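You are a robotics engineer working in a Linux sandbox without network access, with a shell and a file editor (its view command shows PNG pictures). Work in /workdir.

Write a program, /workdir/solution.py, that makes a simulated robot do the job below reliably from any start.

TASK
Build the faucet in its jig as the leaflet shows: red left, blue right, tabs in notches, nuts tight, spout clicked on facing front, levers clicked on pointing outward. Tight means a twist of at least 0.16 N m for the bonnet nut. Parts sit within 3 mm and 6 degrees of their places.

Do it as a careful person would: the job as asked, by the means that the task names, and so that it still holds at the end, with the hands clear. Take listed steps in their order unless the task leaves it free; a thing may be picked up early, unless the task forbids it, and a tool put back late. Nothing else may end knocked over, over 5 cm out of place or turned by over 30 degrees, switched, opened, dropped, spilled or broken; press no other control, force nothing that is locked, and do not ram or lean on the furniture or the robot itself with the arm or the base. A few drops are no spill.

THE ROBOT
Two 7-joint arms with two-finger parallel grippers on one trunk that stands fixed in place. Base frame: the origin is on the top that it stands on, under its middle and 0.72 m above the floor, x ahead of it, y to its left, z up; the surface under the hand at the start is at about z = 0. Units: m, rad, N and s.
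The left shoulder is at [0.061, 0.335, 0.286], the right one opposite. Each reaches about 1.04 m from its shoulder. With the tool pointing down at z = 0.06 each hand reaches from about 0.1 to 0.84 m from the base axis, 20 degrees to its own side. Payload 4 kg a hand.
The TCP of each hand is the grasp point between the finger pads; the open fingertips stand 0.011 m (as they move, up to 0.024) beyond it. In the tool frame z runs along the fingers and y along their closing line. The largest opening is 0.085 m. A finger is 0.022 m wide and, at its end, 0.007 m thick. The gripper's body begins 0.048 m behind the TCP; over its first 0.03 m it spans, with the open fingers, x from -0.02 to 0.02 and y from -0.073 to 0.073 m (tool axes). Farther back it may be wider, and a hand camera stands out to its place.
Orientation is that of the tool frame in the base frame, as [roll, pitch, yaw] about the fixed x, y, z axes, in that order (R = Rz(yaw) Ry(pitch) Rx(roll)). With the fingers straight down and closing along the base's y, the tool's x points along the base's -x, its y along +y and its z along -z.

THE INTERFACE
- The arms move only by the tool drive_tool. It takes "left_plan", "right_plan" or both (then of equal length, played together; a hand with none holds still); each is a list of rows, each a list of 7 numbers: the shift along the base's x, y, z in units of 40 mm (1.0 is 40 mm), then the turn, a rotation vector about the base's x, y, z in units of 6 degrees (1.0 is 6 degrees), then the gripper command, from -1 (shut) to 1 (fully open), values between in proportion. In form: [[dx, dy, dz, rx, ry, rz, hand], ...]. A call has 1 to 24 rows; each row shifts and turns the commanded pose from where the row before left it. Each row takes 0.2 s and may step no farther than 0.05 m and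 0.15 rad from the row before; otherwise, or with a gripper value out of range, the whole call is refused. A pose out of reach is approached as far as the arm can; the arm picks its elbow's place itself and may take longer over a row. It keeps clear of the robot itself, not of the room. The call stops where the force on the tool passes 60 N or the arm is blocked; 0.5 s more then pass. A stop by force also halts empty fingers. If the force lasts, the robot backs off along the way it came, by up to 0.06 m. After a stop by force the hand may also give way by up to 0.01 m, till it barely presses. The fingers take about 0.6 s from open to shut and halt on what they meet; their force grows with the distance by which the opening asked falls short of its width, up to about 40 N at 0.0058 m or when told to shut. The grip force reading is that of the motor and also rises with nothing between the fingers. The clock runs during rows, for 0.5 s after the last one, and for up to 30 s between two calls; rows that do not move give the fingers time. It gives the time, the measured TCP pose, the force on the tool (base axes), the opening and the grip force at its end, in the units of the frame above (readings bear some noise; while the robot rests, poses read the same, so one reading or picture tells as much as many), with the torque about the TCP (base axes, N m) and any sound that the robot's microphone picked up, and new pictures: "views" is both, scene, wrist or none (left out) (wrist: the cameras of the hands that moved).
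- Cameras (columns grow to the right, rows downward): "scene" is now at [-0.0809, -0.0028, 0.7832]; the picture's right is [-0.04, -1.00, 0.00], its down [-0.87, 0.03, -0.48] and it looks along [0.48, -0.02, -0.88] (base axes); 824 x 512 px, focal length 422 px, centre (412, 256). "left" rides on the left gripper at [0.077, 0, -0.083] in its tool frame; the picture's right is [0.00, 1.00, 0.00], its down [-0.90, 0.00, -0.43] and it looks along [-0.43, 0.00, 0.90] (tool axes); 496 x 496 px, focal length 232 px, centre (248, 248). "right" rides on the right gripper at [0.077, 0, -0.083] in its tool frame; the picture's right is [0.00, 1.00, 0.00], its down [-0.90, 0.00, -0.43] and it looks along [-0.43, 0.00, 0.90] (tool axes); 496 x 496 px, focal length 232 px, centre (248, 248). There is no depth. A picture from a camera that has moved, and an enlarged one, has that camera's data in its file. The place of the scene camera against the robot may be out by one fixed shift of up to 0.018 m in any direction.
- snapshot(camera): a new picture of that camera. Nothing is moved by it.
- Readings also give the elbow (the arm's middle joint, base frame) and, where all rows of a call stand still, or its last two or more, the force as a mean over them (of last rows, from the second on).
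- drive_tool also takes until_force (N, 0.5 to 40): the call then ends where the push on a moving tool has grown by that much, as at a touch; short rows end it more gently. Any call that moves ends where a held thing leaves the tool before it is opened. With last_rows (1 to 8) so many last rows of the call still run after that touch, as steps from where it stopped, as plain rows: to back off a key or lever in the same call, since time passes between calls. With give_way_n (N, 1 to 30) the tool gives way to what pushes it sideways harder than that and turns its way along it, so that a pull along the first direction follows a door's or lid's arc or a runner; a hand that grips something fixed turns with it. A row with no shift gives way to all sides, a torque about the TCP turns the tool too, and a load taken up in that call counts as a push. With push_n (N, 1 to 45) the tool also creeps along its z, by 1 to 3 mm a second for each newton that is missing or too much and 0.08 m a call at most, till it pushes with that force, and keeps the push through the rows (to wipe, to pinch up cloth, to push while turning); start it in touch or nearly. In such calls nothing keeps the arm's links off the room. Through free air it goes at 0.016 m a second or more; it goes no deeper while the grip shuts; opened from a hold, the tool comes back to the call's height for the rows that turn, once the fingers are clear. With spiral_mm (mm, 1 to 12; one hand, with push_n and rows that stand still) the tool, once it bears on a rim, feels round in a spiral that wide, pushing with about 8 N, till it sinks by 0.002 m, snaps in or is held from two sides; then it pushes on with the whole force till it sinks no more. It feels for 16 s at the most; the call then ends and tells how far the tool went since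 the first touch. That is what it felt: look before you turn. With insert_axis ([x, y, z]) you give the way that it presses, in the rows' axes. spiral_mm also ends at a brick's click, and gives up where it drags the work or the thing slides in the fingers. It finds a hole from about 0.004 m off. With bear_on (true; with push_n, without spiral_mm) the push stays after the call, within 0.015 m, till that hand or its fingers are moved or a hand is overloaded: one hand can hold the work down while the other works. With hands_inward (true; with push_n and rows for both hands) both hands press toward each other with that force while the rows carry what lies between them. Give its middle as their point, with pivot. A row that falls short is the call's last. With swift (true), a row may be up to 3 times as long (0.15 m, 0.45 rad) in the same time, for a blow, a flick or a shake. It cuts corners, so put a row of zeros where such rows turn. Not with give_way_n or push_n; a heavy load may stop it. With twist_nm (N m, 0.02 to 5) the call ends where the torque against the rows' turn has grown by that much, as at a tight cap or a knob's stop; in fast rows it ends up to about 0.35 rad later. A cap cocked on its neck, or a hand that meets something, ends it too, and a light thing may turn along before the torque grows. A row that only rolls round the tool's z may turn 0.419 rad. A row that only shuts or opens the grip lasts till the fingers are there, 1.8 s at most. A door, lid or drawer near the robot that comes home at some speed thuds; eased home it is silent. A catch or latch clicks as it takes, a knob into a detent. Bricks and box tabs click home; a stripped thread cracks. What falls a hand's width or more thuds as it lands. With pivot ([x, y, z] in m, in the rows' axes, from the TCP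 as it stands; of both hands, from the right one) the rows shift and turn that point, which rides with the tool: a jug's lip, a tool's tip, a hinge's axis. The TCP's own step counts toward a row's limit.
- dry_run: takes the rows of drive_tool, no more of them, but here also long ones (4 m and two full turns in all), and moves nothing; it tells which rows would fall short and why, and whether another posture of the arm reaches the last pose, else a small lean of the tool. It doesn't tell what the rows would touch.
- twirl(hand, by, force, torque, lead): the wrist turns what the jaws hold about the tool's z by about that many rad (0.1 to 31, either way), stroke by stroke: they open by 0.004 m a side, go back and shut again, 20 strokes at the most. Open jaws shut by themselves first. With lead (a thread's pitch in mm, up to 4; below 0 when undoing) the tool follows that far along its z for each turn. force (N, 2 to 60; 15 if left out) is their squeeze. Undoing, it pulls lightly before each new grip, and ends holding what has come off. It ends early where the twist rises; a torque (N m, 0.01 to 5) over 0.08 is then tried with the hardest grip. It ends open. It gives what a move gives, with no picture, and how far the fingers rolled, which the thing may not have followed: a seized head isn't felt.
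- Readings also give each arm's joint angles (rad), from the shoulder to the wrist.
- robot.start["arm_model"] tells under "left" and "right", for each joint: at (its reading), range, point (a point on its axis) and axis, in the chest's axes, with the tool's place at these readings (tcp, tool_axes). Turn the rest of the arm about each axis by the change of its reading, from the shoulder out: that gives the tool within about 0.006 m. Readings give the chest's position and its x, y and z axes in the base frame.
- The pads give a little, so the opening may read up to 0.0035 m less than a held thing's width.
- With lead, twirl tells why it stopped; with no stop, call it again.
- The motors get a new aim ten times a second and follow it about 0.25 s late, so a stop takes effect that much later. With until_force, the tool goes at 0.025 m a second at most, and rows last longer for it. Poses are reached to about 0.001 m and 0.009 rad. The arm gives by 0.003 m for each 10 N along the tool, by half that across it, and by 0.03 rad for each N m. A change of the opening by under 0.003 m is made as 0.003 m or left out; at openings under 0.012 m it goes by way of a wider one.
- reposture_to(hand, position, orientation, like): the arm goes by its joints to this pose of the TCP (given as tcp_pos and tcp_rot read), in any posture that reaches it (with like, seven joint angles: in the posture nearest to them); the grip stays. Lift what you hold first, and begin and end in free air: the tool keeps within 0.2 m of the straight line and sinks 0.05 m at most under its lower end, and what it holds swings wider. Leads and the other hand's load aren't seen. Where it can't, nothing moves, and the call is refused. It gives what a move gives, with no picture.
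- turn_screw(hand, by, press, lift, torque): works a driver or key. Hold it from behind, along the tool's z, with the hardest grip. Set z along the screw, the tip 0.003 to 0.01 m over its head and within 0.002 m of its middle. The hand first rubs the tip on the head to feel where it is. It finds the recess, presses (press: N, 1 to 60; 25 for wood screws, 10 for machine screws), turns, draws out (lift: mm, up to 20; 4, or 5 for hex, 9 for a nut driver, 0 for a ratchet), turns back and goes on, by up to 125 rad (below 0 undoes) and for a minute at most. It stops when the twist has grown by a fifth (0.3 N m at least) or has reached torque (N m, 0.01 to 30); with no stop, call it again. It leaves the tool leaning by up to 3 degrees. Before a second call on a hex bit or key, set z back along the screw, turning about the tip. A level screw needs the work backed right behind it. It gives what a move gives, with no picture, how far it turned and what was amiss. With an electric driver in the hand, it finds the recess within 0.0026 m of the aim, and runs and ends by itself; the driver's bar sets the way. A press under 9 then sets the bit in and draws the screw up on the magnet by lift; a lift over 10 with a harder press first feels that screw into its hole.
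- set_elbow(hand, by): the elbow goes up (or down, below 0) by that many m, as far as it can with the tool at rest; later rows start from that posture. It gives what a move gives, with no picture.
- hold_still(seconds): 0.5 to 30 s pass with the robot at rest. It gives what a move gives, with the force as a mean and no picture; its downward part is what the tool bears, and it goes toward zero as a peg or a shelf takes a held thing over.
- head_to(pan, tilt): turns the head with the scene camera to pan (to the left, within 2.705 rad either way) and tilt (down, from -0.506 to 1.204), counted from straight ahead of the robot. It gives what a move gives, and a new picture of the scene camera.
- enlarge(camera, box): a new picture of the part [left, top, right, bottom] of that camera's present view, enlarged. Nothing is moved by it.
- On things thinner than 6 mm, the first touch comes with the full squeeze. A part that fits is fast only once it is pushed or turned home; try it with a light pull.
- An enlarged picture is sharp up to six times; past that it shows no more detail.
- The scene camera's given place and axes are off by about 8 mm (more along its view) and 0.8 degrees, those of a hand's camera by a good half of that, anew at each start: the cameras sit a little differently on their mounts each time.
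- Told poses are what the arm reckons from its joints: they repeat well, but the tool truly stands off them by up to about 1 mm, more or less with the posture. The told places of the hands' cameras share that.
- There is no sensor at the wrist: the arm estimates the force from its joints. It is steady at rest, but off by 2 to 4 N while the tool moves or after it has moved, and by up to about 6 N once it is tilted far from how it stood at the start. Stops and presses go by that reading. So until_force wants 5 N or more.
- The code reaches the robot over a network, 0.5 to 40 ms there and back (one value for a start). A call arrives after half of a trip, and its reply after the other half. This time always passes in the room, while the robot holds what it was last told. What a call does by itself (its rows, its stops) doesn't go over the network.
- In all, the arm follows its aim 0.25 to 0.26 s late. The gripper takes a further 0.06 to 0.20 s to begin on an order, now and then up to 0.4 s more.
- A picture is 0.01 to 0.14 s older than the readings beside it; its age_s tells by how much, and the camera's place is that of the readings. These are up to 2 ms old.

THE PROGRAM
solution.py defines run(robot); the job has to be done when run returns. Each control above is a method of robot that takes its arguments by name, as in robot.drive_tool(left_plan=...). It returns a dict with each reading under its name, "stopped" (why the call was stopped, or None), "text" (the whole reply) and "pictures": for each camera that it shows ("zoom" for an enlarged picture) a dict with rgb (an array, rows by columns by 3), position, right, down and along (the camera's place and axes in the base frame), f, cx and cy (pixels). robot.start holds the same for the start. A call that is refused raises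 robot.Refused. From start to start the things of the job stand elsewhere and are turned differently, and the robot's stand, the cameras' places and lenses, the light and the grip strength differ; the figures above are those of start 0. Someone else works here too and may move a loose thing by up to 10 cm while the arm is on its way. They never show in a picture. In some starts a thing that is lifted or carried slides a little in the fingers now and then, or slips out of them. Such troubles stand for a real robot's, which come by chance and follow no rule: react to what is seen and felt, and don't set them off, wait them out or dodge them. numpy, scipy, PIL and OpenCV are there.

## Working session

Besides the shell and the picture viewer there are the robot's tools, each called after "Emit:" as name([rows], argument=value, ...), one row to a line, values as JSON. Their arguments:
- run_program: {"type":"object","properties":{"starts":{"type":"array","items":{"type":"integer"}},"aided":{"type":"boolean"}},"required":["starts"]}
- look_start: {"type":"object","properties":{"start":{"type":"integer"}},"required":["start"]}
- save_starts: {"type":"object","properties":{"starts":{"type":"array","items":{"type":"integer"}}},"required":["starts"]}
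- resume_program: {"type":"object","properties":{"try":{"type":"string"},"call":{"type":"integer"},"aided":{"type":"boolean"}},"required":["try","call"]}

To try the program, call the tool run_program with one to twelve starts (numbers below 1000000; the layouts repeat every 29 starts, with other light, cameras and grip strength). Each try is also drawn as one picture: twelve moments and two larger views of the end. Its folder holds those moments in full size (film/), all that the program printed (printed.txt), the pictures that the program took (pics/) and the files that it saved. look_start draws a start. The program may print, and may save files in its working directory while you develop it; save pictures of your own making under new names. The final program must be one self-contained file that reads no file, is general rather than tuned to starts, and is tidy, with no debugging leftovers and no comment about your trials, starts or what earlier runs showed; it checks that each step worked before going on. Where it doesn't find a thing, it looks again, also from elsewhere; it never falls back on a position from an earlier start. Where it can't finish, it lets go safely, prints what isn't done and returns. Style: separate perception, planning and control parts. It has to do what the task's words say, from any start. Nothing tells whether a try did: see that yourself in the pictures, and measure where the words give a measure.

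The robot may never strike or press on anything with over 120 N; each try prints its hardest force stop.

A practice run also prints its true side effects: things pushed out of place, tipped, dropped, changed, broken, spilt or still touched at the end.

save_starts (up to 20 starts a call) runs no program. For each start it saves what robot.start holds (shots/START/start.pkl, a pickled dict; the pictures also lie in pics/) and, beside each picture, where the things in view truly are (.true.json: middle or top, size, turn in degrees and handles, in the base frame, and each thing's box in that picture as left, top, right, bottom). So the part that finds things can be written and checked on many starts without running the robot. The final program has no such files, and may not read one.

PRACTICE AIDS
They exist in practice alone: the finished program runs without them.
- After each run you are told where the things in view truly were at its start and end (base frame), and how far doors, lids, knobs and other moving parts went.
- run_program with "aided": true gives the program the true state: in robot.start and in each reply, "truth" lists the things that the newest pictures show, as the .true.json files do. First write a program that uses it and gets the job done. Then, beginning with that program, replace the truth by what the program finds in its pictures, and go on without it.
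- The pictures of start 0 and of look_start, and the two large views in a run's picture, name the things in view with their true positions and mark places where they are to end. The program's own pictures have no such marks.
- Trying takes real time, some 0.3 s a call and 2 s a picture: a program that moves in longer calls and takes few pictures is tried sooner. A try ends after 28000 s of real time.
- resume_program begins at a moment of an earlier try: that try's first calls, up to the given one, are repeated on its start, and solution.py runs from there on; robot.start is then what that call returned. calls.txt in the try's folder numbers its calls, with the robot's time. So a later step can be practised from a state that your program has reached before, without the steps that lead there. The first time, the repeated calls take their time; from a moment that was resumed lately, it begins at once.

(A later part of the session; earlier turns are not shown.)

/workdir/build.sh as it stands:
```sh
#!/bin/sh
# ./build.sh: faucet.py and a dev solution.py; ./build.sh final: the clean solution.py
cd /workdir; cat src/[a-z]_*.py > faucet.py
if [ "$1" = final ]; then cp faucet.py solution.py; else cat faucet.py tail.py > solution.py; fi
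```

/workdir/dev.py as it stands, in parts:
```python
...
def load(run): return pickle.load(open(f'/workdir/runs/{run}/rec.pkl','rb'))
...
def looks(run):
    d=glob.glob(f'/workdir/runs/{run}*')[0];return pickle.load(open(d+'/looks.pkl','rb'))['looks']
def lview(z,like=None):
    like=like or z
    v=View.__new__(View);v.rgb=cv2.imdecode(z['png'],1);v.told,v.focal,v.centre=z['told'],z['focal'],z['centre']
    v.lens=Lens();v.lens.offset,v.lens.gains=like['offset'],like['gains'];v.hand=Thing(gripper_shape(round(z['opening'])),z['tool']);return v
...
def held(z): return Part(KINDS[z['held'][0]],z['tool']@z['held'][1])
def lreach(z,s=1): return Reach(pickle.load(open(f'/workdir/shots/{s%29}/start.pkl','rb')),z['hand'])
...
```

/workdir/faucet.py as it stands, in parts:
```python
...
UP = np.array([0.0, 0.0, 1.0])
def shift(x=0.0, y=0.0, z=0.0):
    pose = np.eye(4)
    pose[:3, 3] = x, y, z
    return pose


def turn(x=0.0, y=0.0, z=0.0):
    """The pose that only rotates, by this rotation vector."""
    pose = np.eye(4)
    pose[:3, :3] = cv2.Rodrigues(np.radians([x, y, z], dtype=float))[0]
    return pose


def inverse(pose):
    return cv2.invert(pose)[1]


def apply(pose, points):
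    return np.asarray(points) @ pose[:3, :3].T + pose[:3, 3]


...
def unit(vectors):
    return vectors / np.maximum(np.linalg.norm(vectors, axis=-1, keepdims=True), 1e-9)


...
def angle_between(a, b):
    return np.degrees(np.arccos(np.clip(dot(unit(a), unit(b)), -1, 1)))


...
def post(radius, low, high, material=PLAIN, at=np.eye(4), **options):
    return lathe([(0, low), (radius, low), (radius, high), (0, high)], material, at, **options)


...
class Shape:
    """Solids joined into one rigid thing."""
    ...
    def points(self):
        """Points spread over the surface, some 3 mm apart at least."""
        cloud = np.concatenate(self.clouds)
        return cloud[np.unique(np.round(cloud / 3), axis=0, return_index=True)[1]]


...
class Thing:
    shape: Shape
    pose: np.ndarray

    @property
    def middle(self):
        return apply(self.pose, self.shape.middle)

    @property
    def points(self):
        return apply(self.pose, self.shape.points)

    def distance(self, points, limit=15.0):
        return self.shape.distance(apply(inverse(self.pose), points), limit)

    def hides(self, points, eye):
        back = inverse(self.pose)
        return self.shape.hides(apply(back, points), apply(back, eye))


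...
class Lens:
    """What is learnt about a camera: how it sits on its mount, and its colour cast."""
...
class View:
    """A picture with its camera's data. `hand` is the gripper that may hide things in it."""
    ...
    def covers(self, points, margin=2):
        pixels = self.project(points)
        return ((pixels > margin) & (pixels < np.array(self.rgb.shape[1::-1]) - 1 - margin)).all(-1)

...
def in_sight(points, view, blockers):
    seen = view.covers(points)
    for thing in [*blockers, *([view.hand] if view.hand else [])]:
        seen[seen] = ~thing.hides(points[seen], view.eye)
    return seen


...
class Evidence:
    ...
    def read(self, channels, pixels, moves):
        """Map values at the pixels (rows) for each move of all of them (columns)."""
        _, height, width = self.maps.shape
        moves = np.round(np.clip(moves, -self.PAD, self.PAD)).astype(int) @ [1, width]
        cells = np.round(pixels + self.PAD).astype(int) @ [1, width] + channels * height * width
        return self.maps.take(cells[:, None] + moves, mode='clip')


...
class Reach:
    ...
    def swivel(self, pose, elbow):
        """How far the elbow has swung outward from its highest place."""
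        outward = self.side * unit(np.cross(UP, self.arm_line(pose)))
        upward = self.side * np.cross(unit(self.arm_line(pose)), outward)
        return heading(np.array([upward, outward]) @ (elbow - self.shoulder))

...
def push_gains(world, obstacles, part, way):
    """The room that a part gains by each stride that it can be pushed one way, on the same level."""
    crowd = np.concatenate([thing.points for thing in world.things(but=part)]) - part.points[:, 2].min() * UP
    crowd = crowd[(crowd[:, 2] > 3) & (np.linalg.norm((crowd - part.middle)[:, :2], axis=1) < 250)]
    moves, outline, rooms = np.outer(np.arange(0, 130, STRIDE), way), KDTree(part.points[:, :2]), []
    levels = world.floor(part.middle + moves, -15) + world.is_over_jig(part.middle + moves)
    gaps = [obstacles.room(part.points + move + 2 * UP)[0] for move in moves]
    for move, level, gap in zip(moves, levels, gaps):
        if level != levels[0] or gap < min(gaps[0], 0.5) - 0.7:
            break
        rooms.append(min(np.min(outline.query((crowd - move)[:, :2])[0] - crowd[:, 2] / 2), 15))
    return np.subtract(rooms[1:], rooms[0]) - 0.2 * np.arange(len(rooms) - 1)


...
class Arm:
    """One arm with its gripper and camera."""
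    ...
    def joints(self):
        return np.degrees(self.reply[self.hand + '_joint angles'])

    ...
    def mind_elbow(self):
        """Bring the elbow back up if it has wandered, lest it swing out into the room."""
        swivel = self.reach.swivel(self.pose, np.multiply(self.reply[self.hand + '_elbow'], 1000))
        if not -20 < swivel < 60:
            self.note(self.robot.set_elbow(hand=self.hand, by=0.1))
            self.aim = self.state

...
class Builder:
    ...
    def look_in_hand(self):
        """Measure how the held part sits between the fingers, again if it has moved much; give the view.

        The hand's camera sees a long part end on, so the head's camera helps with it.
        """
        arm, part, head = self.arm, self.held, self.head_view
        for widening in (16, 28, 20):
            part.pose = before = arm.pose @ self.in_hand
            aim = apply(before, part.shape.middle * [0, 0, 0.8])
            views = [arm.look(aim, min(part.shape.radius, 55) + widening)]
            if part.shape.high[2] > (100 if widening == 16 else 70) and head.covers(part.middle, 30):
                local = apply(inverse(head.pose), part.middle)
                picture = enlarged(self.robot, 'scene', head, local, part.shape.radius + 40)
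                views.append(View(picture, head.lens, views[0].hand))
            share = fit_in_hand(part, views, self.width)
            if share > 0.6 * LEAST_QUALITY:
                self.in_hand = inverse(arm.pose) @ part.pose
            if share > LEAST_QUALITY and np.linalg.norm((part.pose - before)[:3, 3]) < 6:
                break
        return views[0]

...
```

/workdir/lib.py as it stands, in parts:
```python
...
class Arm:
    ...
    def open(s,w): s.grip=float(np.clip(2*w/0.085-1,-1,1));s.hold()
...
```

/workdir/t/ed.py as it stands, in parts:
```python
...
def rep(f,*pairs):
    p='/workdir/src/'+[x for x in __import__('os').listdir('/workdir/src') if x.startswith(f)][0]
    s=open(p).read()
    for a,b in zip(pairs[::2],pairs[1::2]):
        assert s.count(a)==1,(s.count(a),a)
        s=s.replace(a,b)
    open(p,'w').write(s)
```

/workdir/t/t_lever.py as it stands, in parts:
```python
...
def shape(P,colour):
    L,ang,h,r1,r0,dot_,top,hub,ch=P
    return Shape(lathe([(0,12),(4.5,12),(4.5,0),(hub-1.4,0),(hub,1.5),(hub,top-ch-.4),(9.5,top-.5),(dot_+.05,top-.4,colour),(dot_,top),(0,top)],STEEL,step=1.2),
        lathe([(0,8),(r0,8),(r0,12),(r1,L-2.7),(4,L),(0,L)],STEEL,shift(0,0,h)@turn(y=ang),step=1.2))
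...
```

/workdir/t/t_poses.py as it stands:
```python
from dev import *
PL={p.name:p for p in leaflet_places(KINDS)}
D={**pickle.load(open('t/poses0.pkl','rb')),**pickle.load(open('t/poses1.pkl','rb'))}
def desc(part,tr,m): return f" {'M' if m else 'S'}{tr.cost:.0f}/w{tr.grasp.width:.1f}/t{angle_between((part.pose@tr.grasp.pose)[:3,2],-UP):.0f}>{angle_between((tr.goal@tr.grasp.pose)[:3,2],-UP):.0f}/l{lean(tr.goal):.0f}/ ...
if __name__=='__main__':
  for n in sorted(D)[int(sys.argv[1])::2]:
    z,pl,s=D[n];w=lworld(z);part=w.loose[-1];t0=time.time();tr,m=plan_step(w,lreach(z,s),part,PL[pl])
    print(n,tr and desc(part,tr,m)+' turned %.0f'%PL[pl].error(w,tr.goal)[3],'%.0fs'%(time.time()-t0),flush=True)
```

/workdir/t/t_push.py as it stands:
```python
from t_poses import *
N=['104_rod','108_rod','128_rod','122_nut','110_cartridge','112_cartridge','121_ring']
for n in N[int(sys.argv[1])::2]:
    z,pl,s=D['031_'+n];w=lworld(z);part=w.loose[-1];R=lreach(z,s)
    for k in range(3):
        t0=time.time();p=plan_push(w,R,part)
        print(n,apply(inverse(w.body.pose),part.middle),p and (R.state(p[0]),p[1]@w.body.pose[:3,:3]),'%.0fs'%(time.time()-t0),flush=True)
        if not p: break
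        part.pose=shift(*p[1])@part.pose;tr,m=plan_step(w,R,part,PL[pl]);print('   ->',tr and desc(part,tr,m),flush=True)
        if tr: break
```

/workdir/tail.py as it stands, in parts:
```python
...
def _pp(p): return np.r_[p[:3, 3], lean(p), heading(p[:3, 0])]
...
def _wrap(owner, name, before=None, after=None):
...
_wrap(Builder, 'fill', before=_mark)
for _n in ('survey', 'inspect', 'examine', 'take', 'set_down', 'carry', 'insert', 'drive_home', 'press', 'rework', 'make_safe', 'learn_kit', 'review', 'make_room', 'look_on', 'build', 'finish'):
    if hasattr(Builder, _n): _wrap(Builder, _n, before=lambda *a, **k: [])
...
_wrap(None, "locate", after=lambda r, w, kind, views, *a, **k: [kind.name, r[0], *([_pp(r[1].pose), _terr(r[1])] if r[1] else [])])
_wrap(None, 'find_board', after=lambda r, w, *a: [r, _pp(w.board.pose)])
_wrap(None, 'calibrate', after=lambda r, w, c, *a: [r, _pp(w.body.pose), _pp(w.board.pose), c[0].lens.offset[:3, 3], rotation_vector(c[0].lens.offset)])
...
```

View /workdir/v/m.png

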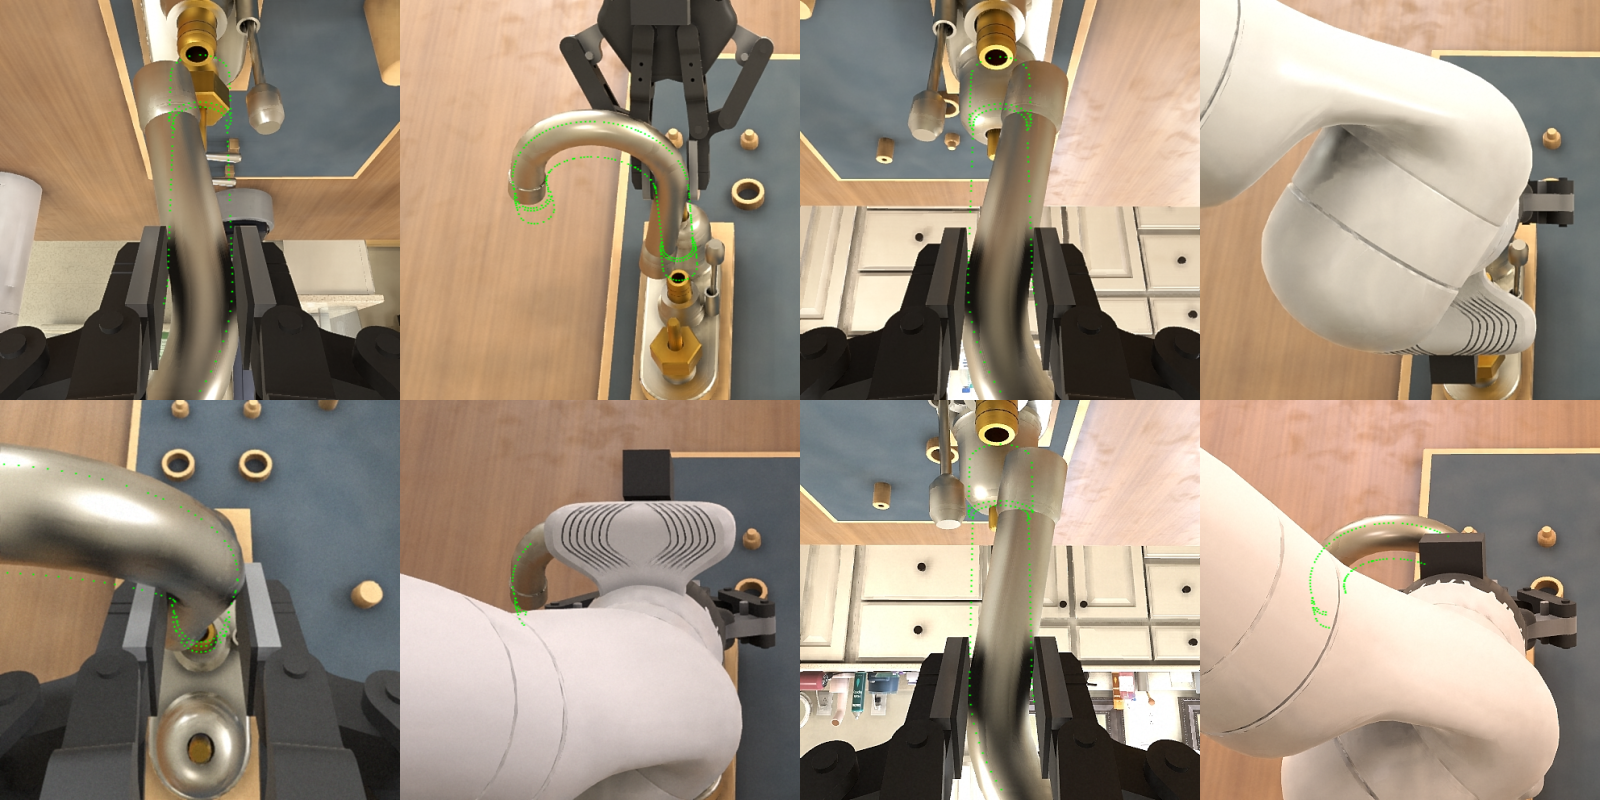

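```bash
cd /workdir/t; cat ed.py; cat > e52.py <<'E'
from ed import rep
rep('e','''    @property
    def state(self):
        return self.reach.state(self.pose, self.joints[6])
''','''    @property
    def state(self):
        return self.reach.state(self.pose, self.joints[6])

    @property
    def elbow(self):
        return np.multiply(self.reply[self.hand + '_elbow'], 1000)

    @property
    def forearm(self):
        wrist = apply(self.pose, -self.reach.wrist * UP)
        line = self.elbow - wrist
        pose = shift(*wrist) @ turn(*unit(np.cross(UP, line)) * angle_between(UP, line))
        return Thing(Shape(post(55, -55, np.linalg.norm(line), step=40)), pose)
''','''        swivel = self.reach.swivel(self.pose, np.multiply(self.reply[self.hand + '_elbow'], 1000))
        if not -20 < swivel < 60:
''','''        if not -20 < self.reach.swivel(self.pose, self.elbow) < 60:
''','''            if part.shape.high[2] > (100 if widening == 16 else 70) and head.covers(part.middle, 30):
                local = apply(inverse(head.pose), part.middle)
''','''            is_long = part.shape.high[2] > (100 if widening == 16 else 70)
            if is_long and in_sight(part.points[::5], head, [views[0].hand, arm.forearm]).mean() > 0.3:
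                local = apply(inverse(head.pose), part.middle)
''')
rep('d','''    """The room that a part gains by each stride that it can be pushed one way, on the same level."""''',
'''    """What a part gains by each stride that it can be pushed one way: room, or at least a change."""''',
'''        if level != levels[0] or gap < min(gaps[0], 0.5) - 0.7:
            break''','''        if level != levels[0] or gap < min(gaps[0], 0.5) - 0.7 or rooms[-3:] == [15] * 3:
            break''',
'''rooms[0]) - 0.2 * np.arange''','''rooms[0]) + 0.3 * np.arange''')
E
python e52.py; cd ..; python - <<'E'
s=open('tail.py').read()
s=s.replace("'make_room', 'look_on',","'make_room', 'push_along', 'look_on',")
s=s.replace("_wrap(None, 'find_board',","_wrap(None, 'sift', before=lambda w, k, v, p, *a: [k.name, p])\n_wrap(None, 'plan_push', after=lambda r, w, reach, p: [r and reach.state(r[0]), r and r[1], _pp(p.pose)])\n_wrap(None, 'find_board',")
open('tail.py','w').write(s)
E
./build.sh; export OPENBLAS_NUM_THREADS=1 PYTHONPATH=$PYTHONPATH:/workdir:/workdir/t; cat > t/x.py <<'E'
from dev import *
for run in ['030_start15','030_start29','030_start18','030_start53','030_start65','031_start101']:
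    D=pickle.load(open(f'runs/{run}/looks.pkl','rb'));o=[]
    for h in D['head']:
        z=D['looks'][h[0]];v=lview(z)
        u=View.__new__(View);u.rgb=cv2.imdecode(h[1],1);u.told,u.focal,u.centre=h[2:5];u.lens=Lens();u.lens.offset=h[5];u.hand=None
        el=[q for q in D['q'] if q[0]<=z['calls']][-1][5]
        class A: pose=z['tool'];reach=lreach(z);elbow=el
        f=Arm.forearm.fget(A);p=held(z)
        o.append('%s %.2f/%.2f'%(p.kind.name[0],in_sight(p.points[::5],u,[v.hand]).mean(),in_sight(p.points[::5],u,[v.hand,f]).mean()))
    print(run,z['hand'],*list(dict.fromkeys(o)))
E
python t/x.py & python t/t_push.py 0 > t/o0.txt 2>&1; wait; cat t/o0.txt
```

```text
import sys
def rep(f,*pairs):
    p='/workdir/src/'+[x for x in __import__('os').listdir('/workdir/src') if x.startswith(f)][0]
    s=open(p).read()
    for a,b in zip(pairs[::2],pairs[1::2]):
        assert s.count(a)==1,(s.count(a),a)
        s=s.replace(a,b)
    open(p,'w').write(s)
030_start15 left s 0.70/0.70
030_start29 right s 0.70/0.70
030_start18 left s 0.69/0.69 s 0.82/0.82 s 0.90/0.90 s 0.89/0.89
030_start53 left
030_start65 right s 0.68/0.68
031_start101 left s 0.41/0.40 s 0.72/0.72 s 1.00/1.00 s 0.99/0.99 s 0.98/0.98 s 0.76/0.76 s 0.00/0.00 s 0.56/0.00 s 0.11/0.00 s 0.13/0.00 s 0.22/0.00 s 0.24/0.00 s 0.28/0.00
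104_rod [-88.35  56.05  17.1 ] (array([456.17,   3.13,  39.33,   8.48,   8.49,  90.01]), array([-35.  ,   0.23,   0.04])) 14s
   ->  S14/w4.4/t5>5/l85/g5,7
128_rod [-66.17  55.76  16.94] (array([542.06,   6.67,  37.2 ,   0.  ,  -0.  , 180.03]), array([11.  , -0.07, -0.03])) 12s
   -> None
128_rod [-55.17  55.69  16.91] (array([528.55,   3.18,  39.33,   8.48,   8.49,  90.03]), array([67.  , -0.44, -0.17])) 11s
   -> None
128_rod [11.83 55.24 16.75] (array([351.13,   6.59,  38.13,   0.01, -12.  ,  90.03]), array([-11.  ,   0.07,   0.03])) 10s
   -> None
110_cartridge [-11.44  76.01  22.1 ] (array([ 335.73,    8.25,   39.93,   12.  ,   -0.01, -270.06]), array([123.  ,  -0.1 ,  -0.14])) 3s
   ->  S11/w18.0/t15>15/l90/g3,7
121_ring [-26.99  15.83  65.72] (array([462.8 ,  31.88,  88.79,   0.  ,  -0.  , 225.14]), array([ 7.78, -7.78, -0.02])) 16s
   ->  S7/w23.2/t0>0/l0/g7,7
```

```bash
cd /workdir; ./build.sh; cp t/hook_drop.py hook.py; rm -rf t/src_032; cp -r src t/src_032; df -h /workdir | tail -1
```

```text
/dev/vda        252G  5.7G   76G   8% /
```

Emit:
run_program(starts=[130,131,133,135,139,140,141,143,145,150,152,154], aided=true)

```text
start 130: the program ran to its end; ended at 3706 s after 1952 calls; force stops 0; side effects: none; picture: runs/032_start130/film.png
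truly, at the start (base frame, m): red valve cartridge middle [0.493, 0.152, 0.03], turned -29.0 degrees; packing ring middle [0.63, 0.082, 0.022], turned 180.0 degrees; handle bell middle [0.178, -0.038, 0.035], turned -82.0 degrees; blue valve cartridge middle [0.553, 0.049, 0.042], turned 171.0 degrees; packing ring middle [0.63, 0.017, 0.022], turned -180.0 degrees; handle bell middle [0.319, -0.034, 0.035], turned 3.0 degrees; spout collar middle [0.497, -0.013, 0.023], turned -21.0 degrees; lift rod middle [0.64, -0.053, 0.051], turned -180.0 degrees; bonnet nut middle [0.695, 0.082, 0.02], turned 180.0 degrees; red dot lever middle [0.135, 0.053, 0.024], turned 90.0 degrees; bonnet nut middle [0.696, 0.031, 0.02], turned 101.0 degrees; blue dot lever middle [0.195, 0.053, 0.024], turned -90.0 degrees; gooseneck spout middle [0.415, -0.058, 0.082], turned -90.0 degrees; leaflet middle [0.43, -0.269, 0.133], turned -179.0 degrees; faucet body middle [0.42, 0.062, 0.06], turned 180.0 degrees; faucet parts board middle [0.42, -0.008, 0.036], turned 180.0 degrees
truly, at the end (base frame, m): red valve cartridge middle [0.471, 0.062, 0.094], turned 0.0 degrees; packing ring middle [0.472, 0.062, 0.092], turned -146.0 degrees; handle bell middle [0.369, 0.064, 0.087], turned 0.0 degrees; blue valve cartridge middle [0.369, 0.062, 0.094], turned -178.0 degrees; packing ring middle [0.37, 0.063, 0.092], turned -113.0 degrees; handle bell middle [0.471, 0.063, 0.087], turned 21.0 degrees; spout collar middle [0.419, 0.063, 0.075], turned 12.0 degrees; lift rod middle [0.427, 0.003, 0.017], turned -123.0 degrees; red dot lever middle [0.495, 0.062, 0.125], turned 179.0 degrees; bonnet nut middle [0.48, 0.208, 0.008], turned -132.0 degrees; blue dot lever middle [0.345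, 0.063, 0.125], turned 179.0 degrees; gooseneck spout middle [0.42, 0.108, 0.157], turned -180.0 degrees; leaflet middle [0.43, -0.269, 0.133], turned -179.0 degrees
right nut: the part does not go on to its place
right nut: the part does not go on to its place
right nut: the part does not go on to its place
right nut: the part does not go on to its place
right nut: the part does not go on to its place
right nut: the part does not go on to its place
right nut: the part does not go on to its place
right nut: the part does not go on to its place
right nut: the part does not go on to its place
right nut: the part does not go on to its place
right nut: the part does not go on to its place
right nut: the part does not go on to its place
right nut: the part does not go on to its place
IMPASSE the right nut could not be fitted
left bell: the part is no longer where it was
left bell: the part is not where it was expected
right bell: the part is not where it was expected
lift rod: the fingers cannot get at the part
lift rod: the fingers cannot get at the part
lift rod: the fingers cannot get at the part
lift rod: the fingers cannot get at the part
lift rod: the fingers cannot get at the part
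lift rod: the fingers cannot get at the part
lift rod: the part is not where it was expected
lift rod: the fingers cannot get at the part
lift rod: the fingers cannot get at the part
lift rod: the fingers cannot get at the part
lift rod: the fingers cannot get at the part
lift rod: the fingers cannot get at the part
lift rod: the fingers cannot get at the part
IMPASSE the lift rod could not be fitted
Not fitted: right nut, lift rod

start 131: the program ran to its end; ended at 2089 s after 1149 calls; force stops 0; side effects: fc bell0 on the floor; fc spout was dropped, not set down; fc lever cold was dropped, not set down; fc bell0 was dropped, not set down; picture: runs/032_start131/film.png
truly, at the start (base frame, m): red valve cartridge middle [0.544, 0.018, 0.042], turned 170.0 degrees; packing ring middle [0.63, 0.082, 0.022], turned 180.0 degrees; handle bell middle [0.189, 0.166, 0.023], turned -37.0 degrees; blue valve cartridge middle [0.784, -0.017, 0.009], turned -83.0 degrees; packing ring middle [0.63, 0.017, 0.022], turned 180.0 degrees; handle bell middle [0.258, -0.027, 0.035], turned 10.0 degrees; spout collar middle [0.524, 0.159, 0.011], turned -162.0 degrees; lift rod middle [0.64, -0.053, 0.051], turned -180.0 degrees; bonnet nut middle [0.708, 0.084, 0.02], turned -65.0 degrees; red dot lever middle [0.136, 0.066, 0.02], turned -137.0 degrees; bonnet nut middle [0.695, 0.012, 0.02], turned 180.0 degrees; blue dot lever middle [0.195, 0.053, 0.024], turned -90.0 degrees; gooseneck spout middle [0.415, -0.058, 0.082], turned -90.0 degrees; faucet body middle [0.42, 0.062, 0.06], turned 180.0 degrees; leaflet middle [0.458, -0.273, 0.133], turned 179.0 degrees; faucet parts board middle [0.42, -0.008, 0.036], turned 180.0 degrees
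truly, at the end (base frame, m): red valve cartridge middle [0.472, 0.061, 0.094], turned -1.0 degrees; packing ring middle [0.473, 0.061, 0.092], turned 170.0 degrees; handle bell middle [0.198, 0.874, -0.681], turned -92.0 degrees; blue valve cartridge middle [0.369, 0.062, 0.094], turned -1.0 degrees; handle bell middle [0.472, 0.061, 0.087], turned 39.0 degrees; spout collar middle [0.421, 0.061, 0.075], turned -167.0 degrees; lift rod middle [0.419, 0.037, 0.103], turned -57.0 degrees; bonnet nut middle [0.37, 0.063, 0.089], turned 151.0 degrees; red dot lever middle [0.496, 0.061, 0.125], turned 178.0 degrees; blue dot lever middle [0.346, 0.063, 0.125], turned 180.0 degrees; gooseneck spout middle [0.421, 0.107, 0.157], turned 180.0 degrees; leaflet middle [0.458, -0.273, 0.133], turned 179.0 degrees
left cartridge: the part is no longer where it was
left cartridge: the part is not where it was expected
solution.py:884: RuntimeWarning: invalid value encountered in divide
  say = np.minimum(skin_weight / (40 * len(evidence)), 1)
IMPASSE no loose bell is to be seen
Not fitted: right bell

start 133: the program ran to its end; ended at 1299 s after 724 calls; force stops 0; side effects: none; picture: runs/032_start133/film.png
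truly, at the start (base frame, m): red valve cartridge middle [0.725, 0.175, 0.03], turned 115.0 degrees; packing ring middle [0.63, 0.082, 0.022], turned 180.0 degrees; handle bell middle [0.209, 0.173, 0.023], turned -153.0 degrees; blue valve cartridge middle [0.503, 0.176, 0.03], turned -147.0 degrees; packing ring middle [0.63, 0.017, 0.022], turned 180.0 degrees; handle bell middle [0.275, -0.009, 0.035], turned 177.0 degrees; spout collar middle [0.559, 0.155, 0.011], turned 67.0 degrees; lift rod middle [0.64, -0.053, 0.051], turned -180.0 degrees; bonnet nut middle [0.7, 0.071, 0.02], turned -179.0 degrees; red dot lever middle [0.135, 0.053, 0.024], turned 90.0 degrees; bonnet nut middle [0.708, 0.009, 0.02], turned 48.0 degrees; blue dot lever middle [0.195, 0.053, 0.024], turned -90.0 degrees; gooseneck spout middle [0.415, -0.058, 0.082], turned -90.0 degrees; leaflet middle [0.421, -0.257, 0.133], turned -180.0 degrees; faucet body middle [0.42, 0.062, 0.06], turned 180.0 degrees; faucet parts board middle [0.42, -0.008, 0.036], turned 180.0 degrees
truly, at the end (base frame, m): red valve cartridge middle [0.47, 0.062, 0.094], turned 180.0 degrees; packing ring middle [0.47, 0.063, 0.092], turned -63.0 degrees; handle bell middle [0.368, 0.063, 0.087], turned -153.0 degrees; blue valve cartridge middle [0.368, 0.062, 0.094], turned 1.0 degrees; packing ring middle [0.369, 0.062, 0.092], turned 148.0 degrees; handle bell middle [0.469, 0.063, 0.087], turned -152.0 degrees; spout collar middle [0.418, 0.063, 0.075], turned 61.0 degrees; lift rod middle [0.421, 0.041, 0.103], turned 130.0 degrees; bonnet nut middle [0.47, 0.063, 0.089], turned 47.0 degrees; red dot lever middle [0.494, 0.063, 0.125], turned -180.0 degrees; blue dot lever middle [0.344,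 0.062, 0.125], turned -179.0 degrees; gooseneck spout middle [0.418, 0.108, 0.157], turned -179.0 degrees; leaflet middle [0.421, -0.257, 0.133], turned -180.0 degrees
The faucet is built.

start 135: the program ran to its end; ended at 1684 s after 936 calls; force stops 0; side effects: none; picture: runs/032_start135/film.png
truly, at the start (base frame, m): red valve cartridge middle [0.683, 0.156, 0.03], turned 168.0 degrees; packing ring middle [0.63, 0.082, 0.022], turned -180.0 degrees; handle bell middle [0.222, 0.147, 0.029], turned 68.0 degrees; blue valve cartridge middle [0.638, 0.176, 0.009], turned 178.0 degrees; packing ring middle [0.63, 0.017, 0.022], turned -180.0 degrees; handle bell middle [0.219, -0.031, 0.035], turned 29.0 degrees; spout collar middle [0.725, -0.063, 0.023], turned 139.0 degrees; lift rod middle [0.64, -0.053, 0.051], turned -180.0 degrees; bonnet nut middle [0.695, 0.082, 0.02], turned 180.0 degrees; red dot lever middle [0.154, 0.062, 0.02], turned 89.0 degrees; bonnet nut middle [0.695, 0.012, 0.02], turned 180.0 degrees; blue dot lever middle [0.195, 0.053, 0.024], turned -90.0 degrees; gooseneck spout middle [0.415, -0.058, 0.082], turned -90.0 degrees; leaflet middle [0.426, -0.272, 0.133], turned -179.0 degrees; faucet body middle [0.42, 0.062, 0.06], turned -180.0 degrees; faucet parts board middle [0.42, -0.008, 0.036], turned 180.0 degrees
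truly, at the end (base frame, m): red valve cartridge middle [0.471, 0.061, 0.094], turned 180.0 degrees; packing ring middle [0.369, 0.061, 0.092], turned 107.0 degrees; handle bell middle [0.471, 0.061, 0.087], turned 62.0 degrees; blue valve cartridge middle [0.369, 0.061, 0.094], turned -179.0 degrees; packing ring middle [0.471, 0.061, 0.092], turned 180.0 degrees; handle bell middle [0.369, 0.061, 0.087], turned 58.0 degrees; spout collar middle [0.42, 0.061, 0.075], turned 9.0 degrees; lift rod middle [0.419, 0.041, 0.103], turned 167.0 degrees; red dot lever middle [0.495, 0.061, 0.125], turned -180.0 degrees; bonnet nut middle [0.369, 0.061, 0.089], turned 31.0 degrees; blue dot lever middle [0.345, 0.061, 0.125], turned -179.0 degrees; gooseneck spout middle [0.419, 0.106, 0.157], turned -180.0 degrees; leaflet middle [0.426, -0.272, 0.133], turned -179.0 degrees
The faucet is built.

start 139: the program ran to its end; ended at 2330 s after 1126 calls; force stops 0; side effects: fc spout on the floor; picture: runs/032_start139/film.png
truly, at the start (base frame, m): red valve cartridge middle [0.332, 0.005, 0.042], turned -16.0 degrees; packing ring middle [0.17, -0.082, 0.022], turned 0.0 degrees; handle bell middle [0.535, -0.077, 0.035], turned 0.0 degrees; blue valve cartridge middle [0.276, 0.023, 0.042], turned 15.0 degrees; packing ring middle [0.17, -0.017, 0.022], turned 0.0 degrees; handle bell middle [0.535, 0.008, 0.035], turned 0.0 degrees; spout collar middle [0.172, -0.172, 0.011], turned -144.0 degrees; lift rod middle [0.16, 0.053, 0.051], turned 0.0 degrees; bonnet nut middle [0.105, -0.082, 0.02], turned 0.0 degrees; red dot lever middle [0.689, -0.051, 0.017], turned 168.0 degrees; bonnet nut middle [0.105, -0.012, 0.02], turned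 0.0 degrees; blue dot lever middle [0.605, -0.053, 0.024], turned 90.0 degrees; gooseneck spout middle [0.385, 0.058, 0.082], turned 90.0 degrees; faucet body middle [0.38, -0.062, 0.06], turned 0.0 degrees; leaflet middle [0.44, 0.269, 0.133], turned 4.0 degrees; faucet parts board middle [0.38, 0.008, 0.036], turned 0.0 degrees
truly, at the end (base frame, m): red valve cartridge middle [0.329, -0.062, 0.094], turned 0.0 degrees; packing ring middle [0.329, -0.063, 0.092], turned -16.0 degrees; handle bell middle [0.431, -0.061, 0.087], turned -4.0 degrees; blue valve cartridge middle [0.431, -0.061, 0.094], turned -1.0 degrees; packing ring middle [0.431, -0.061, 0.092], turned -153.0 degrees; handle bell middle [0.33, -0.062, 0.087], turned 30.0 degrees; spout collar middle [0.38, -0.062, 0.075], turned -142.0 degrees; lift rod middle [0.379, -0.037, 0.103], turned 59.0 degrees; bonnet nut middle [0.329, -0.063, 0.089], turned 122.0 degrees; red dot lever middle [0.305, -0.063, 0.125], turned 0.0 degrees; bonnet nut middle [0.431, -0.061, 0.089], turned -72.0 degrees; blue dot lever middle [0.455, -0.061, 0.125], turned 2.0 degrees; gooseneck spout middle [0.426, -1.205, -0.7], turned 1.0 degrees; leaflet middle [0.44, 0.269, 0.133], turned 4.0 degrees
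right cartridge: the fingers cannot get at the part
right cartridge: the fingers cannot get at the part
right ring: the fingers did not close on the part
left nut: the part is no longer where it was
lift rod: the fingers cannot get at the part
lift rod: the fingers cannot get at the part
lift rod: the fingers cannot get at the part
lift rod: the fingers cannot get at the part
lift rod: the part is not where it was expected
lift rod: the fingers cannot get at the part
lift rod: the fingers cannot get at the part
lift rod: the fingers cannot get at the part
lift rod: the part is not where it was expected
IMPASSE no loose spout is to be seen
Not fitted: spout

start 140: the program ran to its end; ended at 1664 s after 927 calls; force stops 0; side effects: none; picture: runs/032_start140/film.png
truly, at the start (base frame, m): red valve cartridge middle [0.249, -0.203, 0.009], turned 148.0 degrees; packing ring middle [0.17, -0.082, 0.022], turned 0.0 degrees; handle bell middle [0.6, -0.15, 0.029], turned -133.0 degrees; blue valve cartridge middle [0.284, -0.179, 0.009], turned -163.0 degrees; packing ring middle [0.17, -0.017, 0.022], turned 0.0 degrees; handle bell middle [0.56, 0.043, 0.035], turned -104.0 degrees; spout collar middle [0.236, -0.137, 0.019], turned -176.0 degrees; lift rod middle [0.16, 0.053, 0.051], turned 0.0 degrees; bonnet nut middle [0.105, -0.082, 0.02], turned 0.0 degrees; red dot lever middle [0.665, -0.053, 0.024], turned -90.0 degrees; bonnet nut middle [0.118, 0.005, 0.02], turned -112.0 degrees; blue dot lever middle [0.605, -0.053, 0.024], turned 90.0 degrees; gooseneck spout middle [0.385, 0.058, 0.082], turned 90.0 degrees; leaflet middle [0.417, 0.27, 0.133], turned 2.0 degrees; faucet body middle [0.38, -0.062, 0.06], turned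 0.0 degrees; faucet parts board middle [0.38, 0.008, 0.036], turned 0.0 degrees
truly, at the end (base frame, m): red valve cartridge middle [0.329, -0.063, 0.094], turned 0.0 degrees; handle bell middle [0.43, -0.062, 0.087], turned -106.0 degrees; blue valve cartridge middle [0.43, -0.062, 0.094], turned 0.0 degrees; handle bell middle [0.328, -0.063, 0.087], turned -98.0 degrees; spout collar middle [0.38, -0.062, 0.075], turned -139.0 degrees; lift rod middle [0.379, -0.042, 0.103], turned -28.0 degrees; red dot lever middle [0.304, -0.063, 0.125], turned 0.0 degrees; blue dot lever middle [0.454, -0.062, 0.125], turned 0.0 degrees; gooseneck spout middle [0.379, -0.107, 0.157], turned 0.0 degrees; leaflet middle [0.417, 0.27, 0.133], turned 2.0 degrees
left nut: the part is no longer where it was
left nut: the part is not where it was expected
The faucet is built.

start 141: the program ran to its end; ended at 2061 s after 1121 calls; force stops 0; side effects: none; picture: runs/032_start141/film.png
truly, at the start (base frame, m): red valve cartridge middle [0.681, 0.152, 0.03], turned -40.0 degrees; packing ring middle [0.63, 0.082, 0.022], turned 180.0 degrees; handle bell middle [0.217, 0.176, 0.023], turned -81.0 degrees; blue valve cartridge middle [0.458, -0.015, 0.042], turned -165.0 degrees; packing ring middle [0.63, 0.017, 0.022], turned 180.0 degrees; handle bell middle [0.283, 0.008, 0.035], turned 13.0 degrees; spout collar middle [0.544, 0.145, 0.011], turned 55.0 degrees; lift rod middle [0.64, -0.053, 0.051], turned -180.0 degrees; bonnet nut middle [0.677, 0.067, 0.02], turned -20.0 degrees; red dot lever middle [0.135, 0.053, 0.024], turned 90.0 degrees; bonnet nut middle [0.695, 0.012, 0.02], turned 180.0 degrees; blue dot lever middle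 [0.195, 0.053, 0.024], turned -90.0 degrees; gooseneck spout middle [0.415, -0.058, 0.082], turned -90.0 degrees; faucet body middle [0.42, 0.062, 0.06], turned 180.0 degrees; leaflet middle [0.441, -0.266, 0.133], turned -177.0 degrees; faucet parts board middle [0.42, -0.008, 0.036], turned 180.0 degrees
truly, at the end (base frame, m): red valve cartridge middle [0.471, 0.062, 0.094], turned 0.0 degrees; packing ring middle [0.471, 0.063, 0.092], turned 164.0 degrees; handle bell middle [-0.066, 0.257, 0.022], turned 4.0 degrees; blue valve cartridge middle [0.369, 0.062, 0.094], turned -179.0 degrees; handle bell middle [0.47, 0.063, 0.087], turned 31.0 degrees; spout collar middle [0.419, 0.063, 0.075], turned 135.0 degrees; lift rod middle [0.421, 0.039, 0.103], turned -161.0 degrees; bonnet nut middle [0.47, 0.063, 0.089], turned 167.0 degrees; red dot lever middle [0.494, 0.063, 0.125], turned 180.0 degrees; bonnet nut middle [0.368, 0.062, 0.089], turned 31.0 degrees; blue dot lever middle [0.344, 0.062, 0.125], turned -180.0 degrees; gooseneck spout middle [0.419, 0.107, 0.157], turned -180.0 degrees; leaflet middle [0.441, -0.266, 0.133], turned -177.0 degrees
solution.py:884: RuntimeWarning: invalid value encountered in divide
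  say = np.minimum(skin_weight / (40 * len(evidence)), 1)
IMPASSE no loose bell is to be seen
lift rod: the part is not where it was expected
Not fitted: right bell

start 143: the program ran to its end; ended at 1597 s after 847 calls; force stops 0; side effects: none; picture: runs/032_start143/film.png
truly, at the start (base frame, m): red valve cartridge middle [0.608, 0.137, 0.03], turned -41.0 degrees; packing ring middle [0.63, 0.082, 0.022], turned 180.0 degrees; handle bell middle [0.286, -0.031, 0.035], turned 128.0 degrees; blue valve cartridge middle [0.649, 0.177, 0.03], turned -88.0 degrees; packing ring middle [0.63, 0.017, 0.022], turned -180.0 degrees; handle bell middle [0.175, 0.149, 0.029], turned 97.0 degrees; spout collar middle [0.496, -0.006, 0.023], turned 166.0 degrees; lift rod middle [0.64, -0.053, 0.051], turned -180.0 degrees; bonnet nut middle [0.695, 0.082, 0.02], turned 180.0 degrees; red dot lever middle [0.135, 0.053, 0.024], turned 90.0 degrees; bonnet nut middle [0.695, 0.012, 0.02], turned 180.0 degrees; blue dot lever middle [0.195, 0.053, 0.024], turned -90.0 degrees; gooseneck spout middle [0.415, -0.058, 0.082], turned -90.0 degrees; faucet body middle [0.42, 0.062, 0.06], turned 180.0 degrees; leaflet middle [0.438, -0.277, 0.133], turned -179.0 degrees; faucet parts board middle [0.42, -0.008, 0.036], turned 180.0 degrees
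truly, at the end (base frame, m): red valve cartridge middle [0.472, 0.062, 0.094], turned 1.0 degrees; packing ring middle [0.471, 0.062, 0.092], turned 173.0 degrees; handle bell middle [0.472, 0.063, 0.087], turned 155.0 degrees; blue valve cartridge middle [0.37, 0.061, 0.094], turned -179.0 degrees; handle bell middle [0.369, 0.062, 0.087], turned 79.0 degrees; spout collar middle [0.421, 0.062, 0.075], turned -162.0 degrees; lift rod middle [0.422, 0.041, 0.103], turned -133.0 degrees; bonnet nut middle [0.472, 0.063, 0.089], turned 48.0 degrees; red dot lever middle [0.496, 0.063, 0.125], turned -180.0 degrees; blue dot lever middle [0.346, 0.061, 0.125], turned -180.0 degrees; gooseneck spout middle [0.42, 0.107, 0.157], turned -179.0 degrees; leaflet middle [0.438, -0.277, 0.133], turned -179.0 degrees
The faucet is built.

start 145: the program ran to its end; ended at 1478 s after 806 calls; force stops 0; side effects: none; picture: runs/032_start145/film.png
truly, at the start (base frame, m): red valve cartridge middle [0.293, 0.043, 0.042], turned -111.0 degrees; packing ring middle [0.17, -0.082, 0.022], turned 0.0 degrees; handle bell middle [0.588, -0.154, 0.028], turned -123.0 degrees; blue valve cartridge middle [0.014, -0.082, 0.009], turned -90.0 degrees; packing ring middle [0.17, -0.017, 0.022], turned 0.0 degrees; handle bell middle [0.528, 0.044, 0.035], turned 171.0 degrees; spout collar middle [0.237, 0.039, 0.023], turned -84.0 degrees; lift rod middle [0.16, 0.053, 0.051], turned 0.0 degrees; bonnet nut middle [0.105, -0.082, 0.02], turned 0.0 degrees; red dot lever middle [0.667, -0.054, 0.02], turned 4.0 degrees; bonnet nut middle [0.105, -0.012, 0.02], turned 0.0 degrees; blue dot lever middle [0.605, -0.053, 0.024], turned 90.0 degrees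; gooseneck spout middle [0.385, 0.058, 0.082], turned 90.0 degrees; leaflet middle [0.414, 0.282, 0.133], turned 0.0 degrees; faucet body middle [0.38, -0.062, 0.06], turned 0.0 degrees; faucet parts board middle [0.38, 0.008, 0.036], turned 0.0 degrees
truly, at the end (base frame, m): red valve cartridge middle [0.329, -0.062, 0.094], turned -180.0 degrees; handle bell middle [0.431, -0.061, 0.087], turned -106.0 degrees; handle bell middle [0.329, -0.061, 0.087], turned 175.0 degrees; spout collar middle [0.379, -0.062, 0.075], turned -83.0 degrees; lift rod middle [0.377, -0.04, 0.103], turned -30.0 degrees; red dot lever middle [0.305, -0.062, 0.125], turned 0.0 degrees; blue dot lever middle [0.455, -0.061, 0.125], turned 1.0 degrees; gooseneck spout middle [0.38, -0.107, 0.157], turned 0.0 degrees; leaflet middle [0.414, 0.282, 0.133], turned 0.0 degrees
The faucet is built.

start 150: the program ran to its end; ended at 2036 s after 1219 calls; force stops 0; side effects: none; picture: runs/032_start150/film.png
truly, at the start (base frame, m): red valve cartridge middle [0.541, 0.12, 0.042], turned -64.0 degrees; packing ring middle [0.63, 0.082, 0.022], turned 180.0 degrees; handle bell middle [0.184, 0.157, 0.023], turned 103.0 degrees; blue valve cartridge middle [0.59, 0.112, 0.042], turned 150.0 degrees; packing ring middle [0.63, 0.017, 0.022], turned 180.0 degrees; handle bell middle [0.24, -0.027, 0.035], turned -111.0 degrees; spout collar middle [0.512, -0.008, 0.023], turned 59.0 degrees; lift rod middle [0.64, -0.053, 0.051], turned -180.0 degrees; bonnet nut middle [0.695, 0.082, 0.02], turned 180.0 degrees; red dot lever middle [0.135, 0.053, 0.024], turned 90.0 degrees; bonnet nut middle [0.695, 0.012, 0.02], turned 180.0 degrees; blue dot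 lever middle [0.195, 0.053, 0.024], turned -90.0 degrees; gooseneck spout middle [0.415, -0.058, 0.082], turned -90.0 degrees; leaflet middle [0.406, -0.268, 0.133], turned 178.0 degrees; faucet body middle [0.42, 0.062, 0.06], turned 180.0 degrees; faucet parts board middle [0.42, -0.008, 0.036], turned 180.0 degrees
truly, at the end (base frame, m): red valve cartridge middle [0.472, 0.061, 0.094], turned -179.0 degrees; packing ring middle [0.472, 0.061, 0.092], turned 178.0 degrees; handle bell middle [0.369, 0.063, 0.087], turned 66.0 degrees; blue valve cartridge middle [0.37, 0.062, 0.094], turned 180.0 degrees; handle bell middle [0.472, 0.061, 0.087], turned -76.0 degrees; spout collar middle [0.421, 0.062, 0.075], turned 86.0 degrees; lift rod middle [0.423, 0.04, 0.103], turned -104.0 degrees; bonnet nut middle [0.472, 0.062, 0.089], turned 46.0 degrees; red dot lever middle [0.496, 0.062, 0.125], turned 179.0 degrees; blue dot lever middle [0.346, 0.062, 0.125], turned -180.0 degrees; gooseneck spout middle [0.421, 0.107, 0.157], turned 179.0 degrees; leaflet middle [0.405, -0.269, 0.133], turned 178.0 degrees
left bell: the part is no longer where it was
left bell: the part is not where it was expected
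lift rod: the fingers did not close on the part
lift rod: the fingers did not close on the part
The faucet is built.

start 152: the program ran to its end; ended at 2458 s after 1298 calls; force stops 0; side effects: fc spout was dropped, not set down; fc bell0 was dropped, not set down; fc bell1 was dropped, not set down; picture: runs/032_start152/film.png
truly, at the start (base frame, m): red valve cartridge middle [0.069, -0.147, 0.03], turned 5.0 degrees; packing ring middle [0.17, -0.082, 0.022], turned 0.0 degrees; handle bell middle [0.62, -0.148, 0.029], turned 157.0 degrees; blue valve cartridge middle [0.294, 0.019, 0.042], turned 136.0 degrees; packing ring middle [0.17, -0.017, 0.022], turned 0.0 degrees; handle bell middle [0.542, 0.036, 0.035], turned -121.0 degrees; spout collar middle [0.301, -0.137, 0.019], turned -154.0 degrees; lift rod middle [0.16, 0.053, 0.051], turned 0.0 degrees; bonnet nut middle [0.101, -0.074, 0.02], turned 27.0 degrees; red dot lever middle [0.665, -0.053, 0.024], turned -90.0 degrees; bonnet nut middle [0.105, -0.012, 0.02], turned 0.0 degrees; blue dot lever middle [0.605, -0.053, 0.024], turned 90.0 degrees; gooseneck spout middle [0.385, 0.058, 0.082], turned 90.0 degrees; leaflet middle [0.48, 0.27, 0.133], turned 4.0 degrees; faucet body middle [0.38, -0.062, 0.06], turned 0.0 degrees; faucet parts board middle [0.38, 0.008, 0.036], turned 0.0 degrees
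truly, at the end (base frame, m): handle bell middle [0.432, -0.063, 0.087], turned 167.0 degrees; blue valve cartridge middle [0.773, -0.204, 0.009], turned -8.0 degrees; handle bell middle [0.329, -0.062, 0.087], turned -15.0 degrees; spout collar middle [0.38, -0.062, 0.075], turned 43.0 degrees; lift rod middle [0.382, -0.04, 0.103], turned 149.0 degrees; red dot lever middle [0.305, -0.063, 0.125], turned 1.0 degrees; blue dot lever middle [0.455, -0.062, 0.125], turned 0.0 degrees; gooseneck spout middle [0.224, 0.236, 0.013], turned 4.0 degrees; leaflet middle [0.48, 0.27, 0.133], turned 4.0 degrees
truly, parts that move: outer shower door slides from 0 (shut) to 580 (open) mm: 0 at the start, 0 to 0 on the way, 0 at the end
lift rod: the fingers cannot get at the part
solution.py:884: RuntimeWarning: invalid value encountered in divide
  say = np.minimum(skin_weight / (40 * len(evidence)), 1)
IMPASSE no loose spout is to be seen
Not fitted: spout

start 154: the program ran to its end; ended at 3069 s after 1551 calls; force stops 0; side effects: none; picture: runs/032_start154/film.png
truly, at the start (base frame, m): red valve cartridge middle [0.288, -0.149, 0.03], turned -34.0 degrees; packing ring middle [0.17, -0.082, 0.022], turned 0.0 degrees; handle bell middle [0.623, 0.036, 0.035], turned -154.0 degrees; blue valve cartridge middle [0.085, 0.039, 0.042], turned -137.0 degrees; packing ring middle [0.17, -0.017, 0.022], turned 0.0 degrees; handle bell middle [0.522, -0.002, 0.035], turned -80.0 degrees; spout collar middle [0.23, 0.053, 0.023], turned 0.0 degrees; lift rod middle [0.16, 0.053, 0.051], turned 0.0 degrees; bonnet nut middle [0.105, -0.082, 0.02], turned 0.0 degrees; red dot lever middle [0.694, -0.054, 0.016], turned -176.0 degrees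; bonnet nut middle [0.105, -0.012, 0.02], turned 0.0 degrees; blue dot lever middle [0.605, -0.053, 0.024], turned 90.0 degrees; gooseneck spout middle [0.385, 0.058, 0.082], turned 90.0 degrees; leaflet middle [0.416, 0.271, 0.133], turned 2.0 degrees; faucet body middle [0.38, -0.062, 0.06], turned 0.0 degrees; faucet parts board middle [0.38, 0.008, 0.036], turned 0.0 degrees
truly, at the end (base frame, m): red valve cartridge middle [0.329, -0.063, 0.094], turned 0.0 degrees; packing ring middle [0.329, -0.063, 0.092], turned -16.0 degrees; handle bell middle [0.431, -0.061, 0.087], turned -154.0 degrees; blue valve cartridge middle [0.43, -0.062, 0.094], turned 1.0 degrees; packing ring middle [0.43, -0.062, 0.092], turned 83.0 degrees; handle bell middle [0.329, -0.062, 0.087], turned -161.0 degrees; spout collar middle [0.38, -0.062, 0.075], turned -12.0 degrees; lift rod middle [0.378, -0.041, 0.103], turned -28.0 degrees; bonnet nut middle [0.328, -0.063, 0.089], turned -37.0 degrees; red dot lever middle [0.304, -0.063, 0.125], turned 1.0 degrees; bonnet nut middle [0.43, -0.062, 0.089], turned -13.0 degrees; blue dot lever middle [0.454, -0.062, 0.125], turned 0.0 degrees; gooseneck spout middle [0.38, -0.107, 0.157], turned 1.0 degrees; leaflet middle [0.416, 0.271, 0.133], turned 2.0 degrees
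right nut: the part does not go on to its place
right nut: the part does not go on to its place
right nut: the part does not go on to its place
right nut: the part does not go on to its place
right nut: the part does not go on to its place
right nut: the part does not go on to its place
The faucet is built.
```

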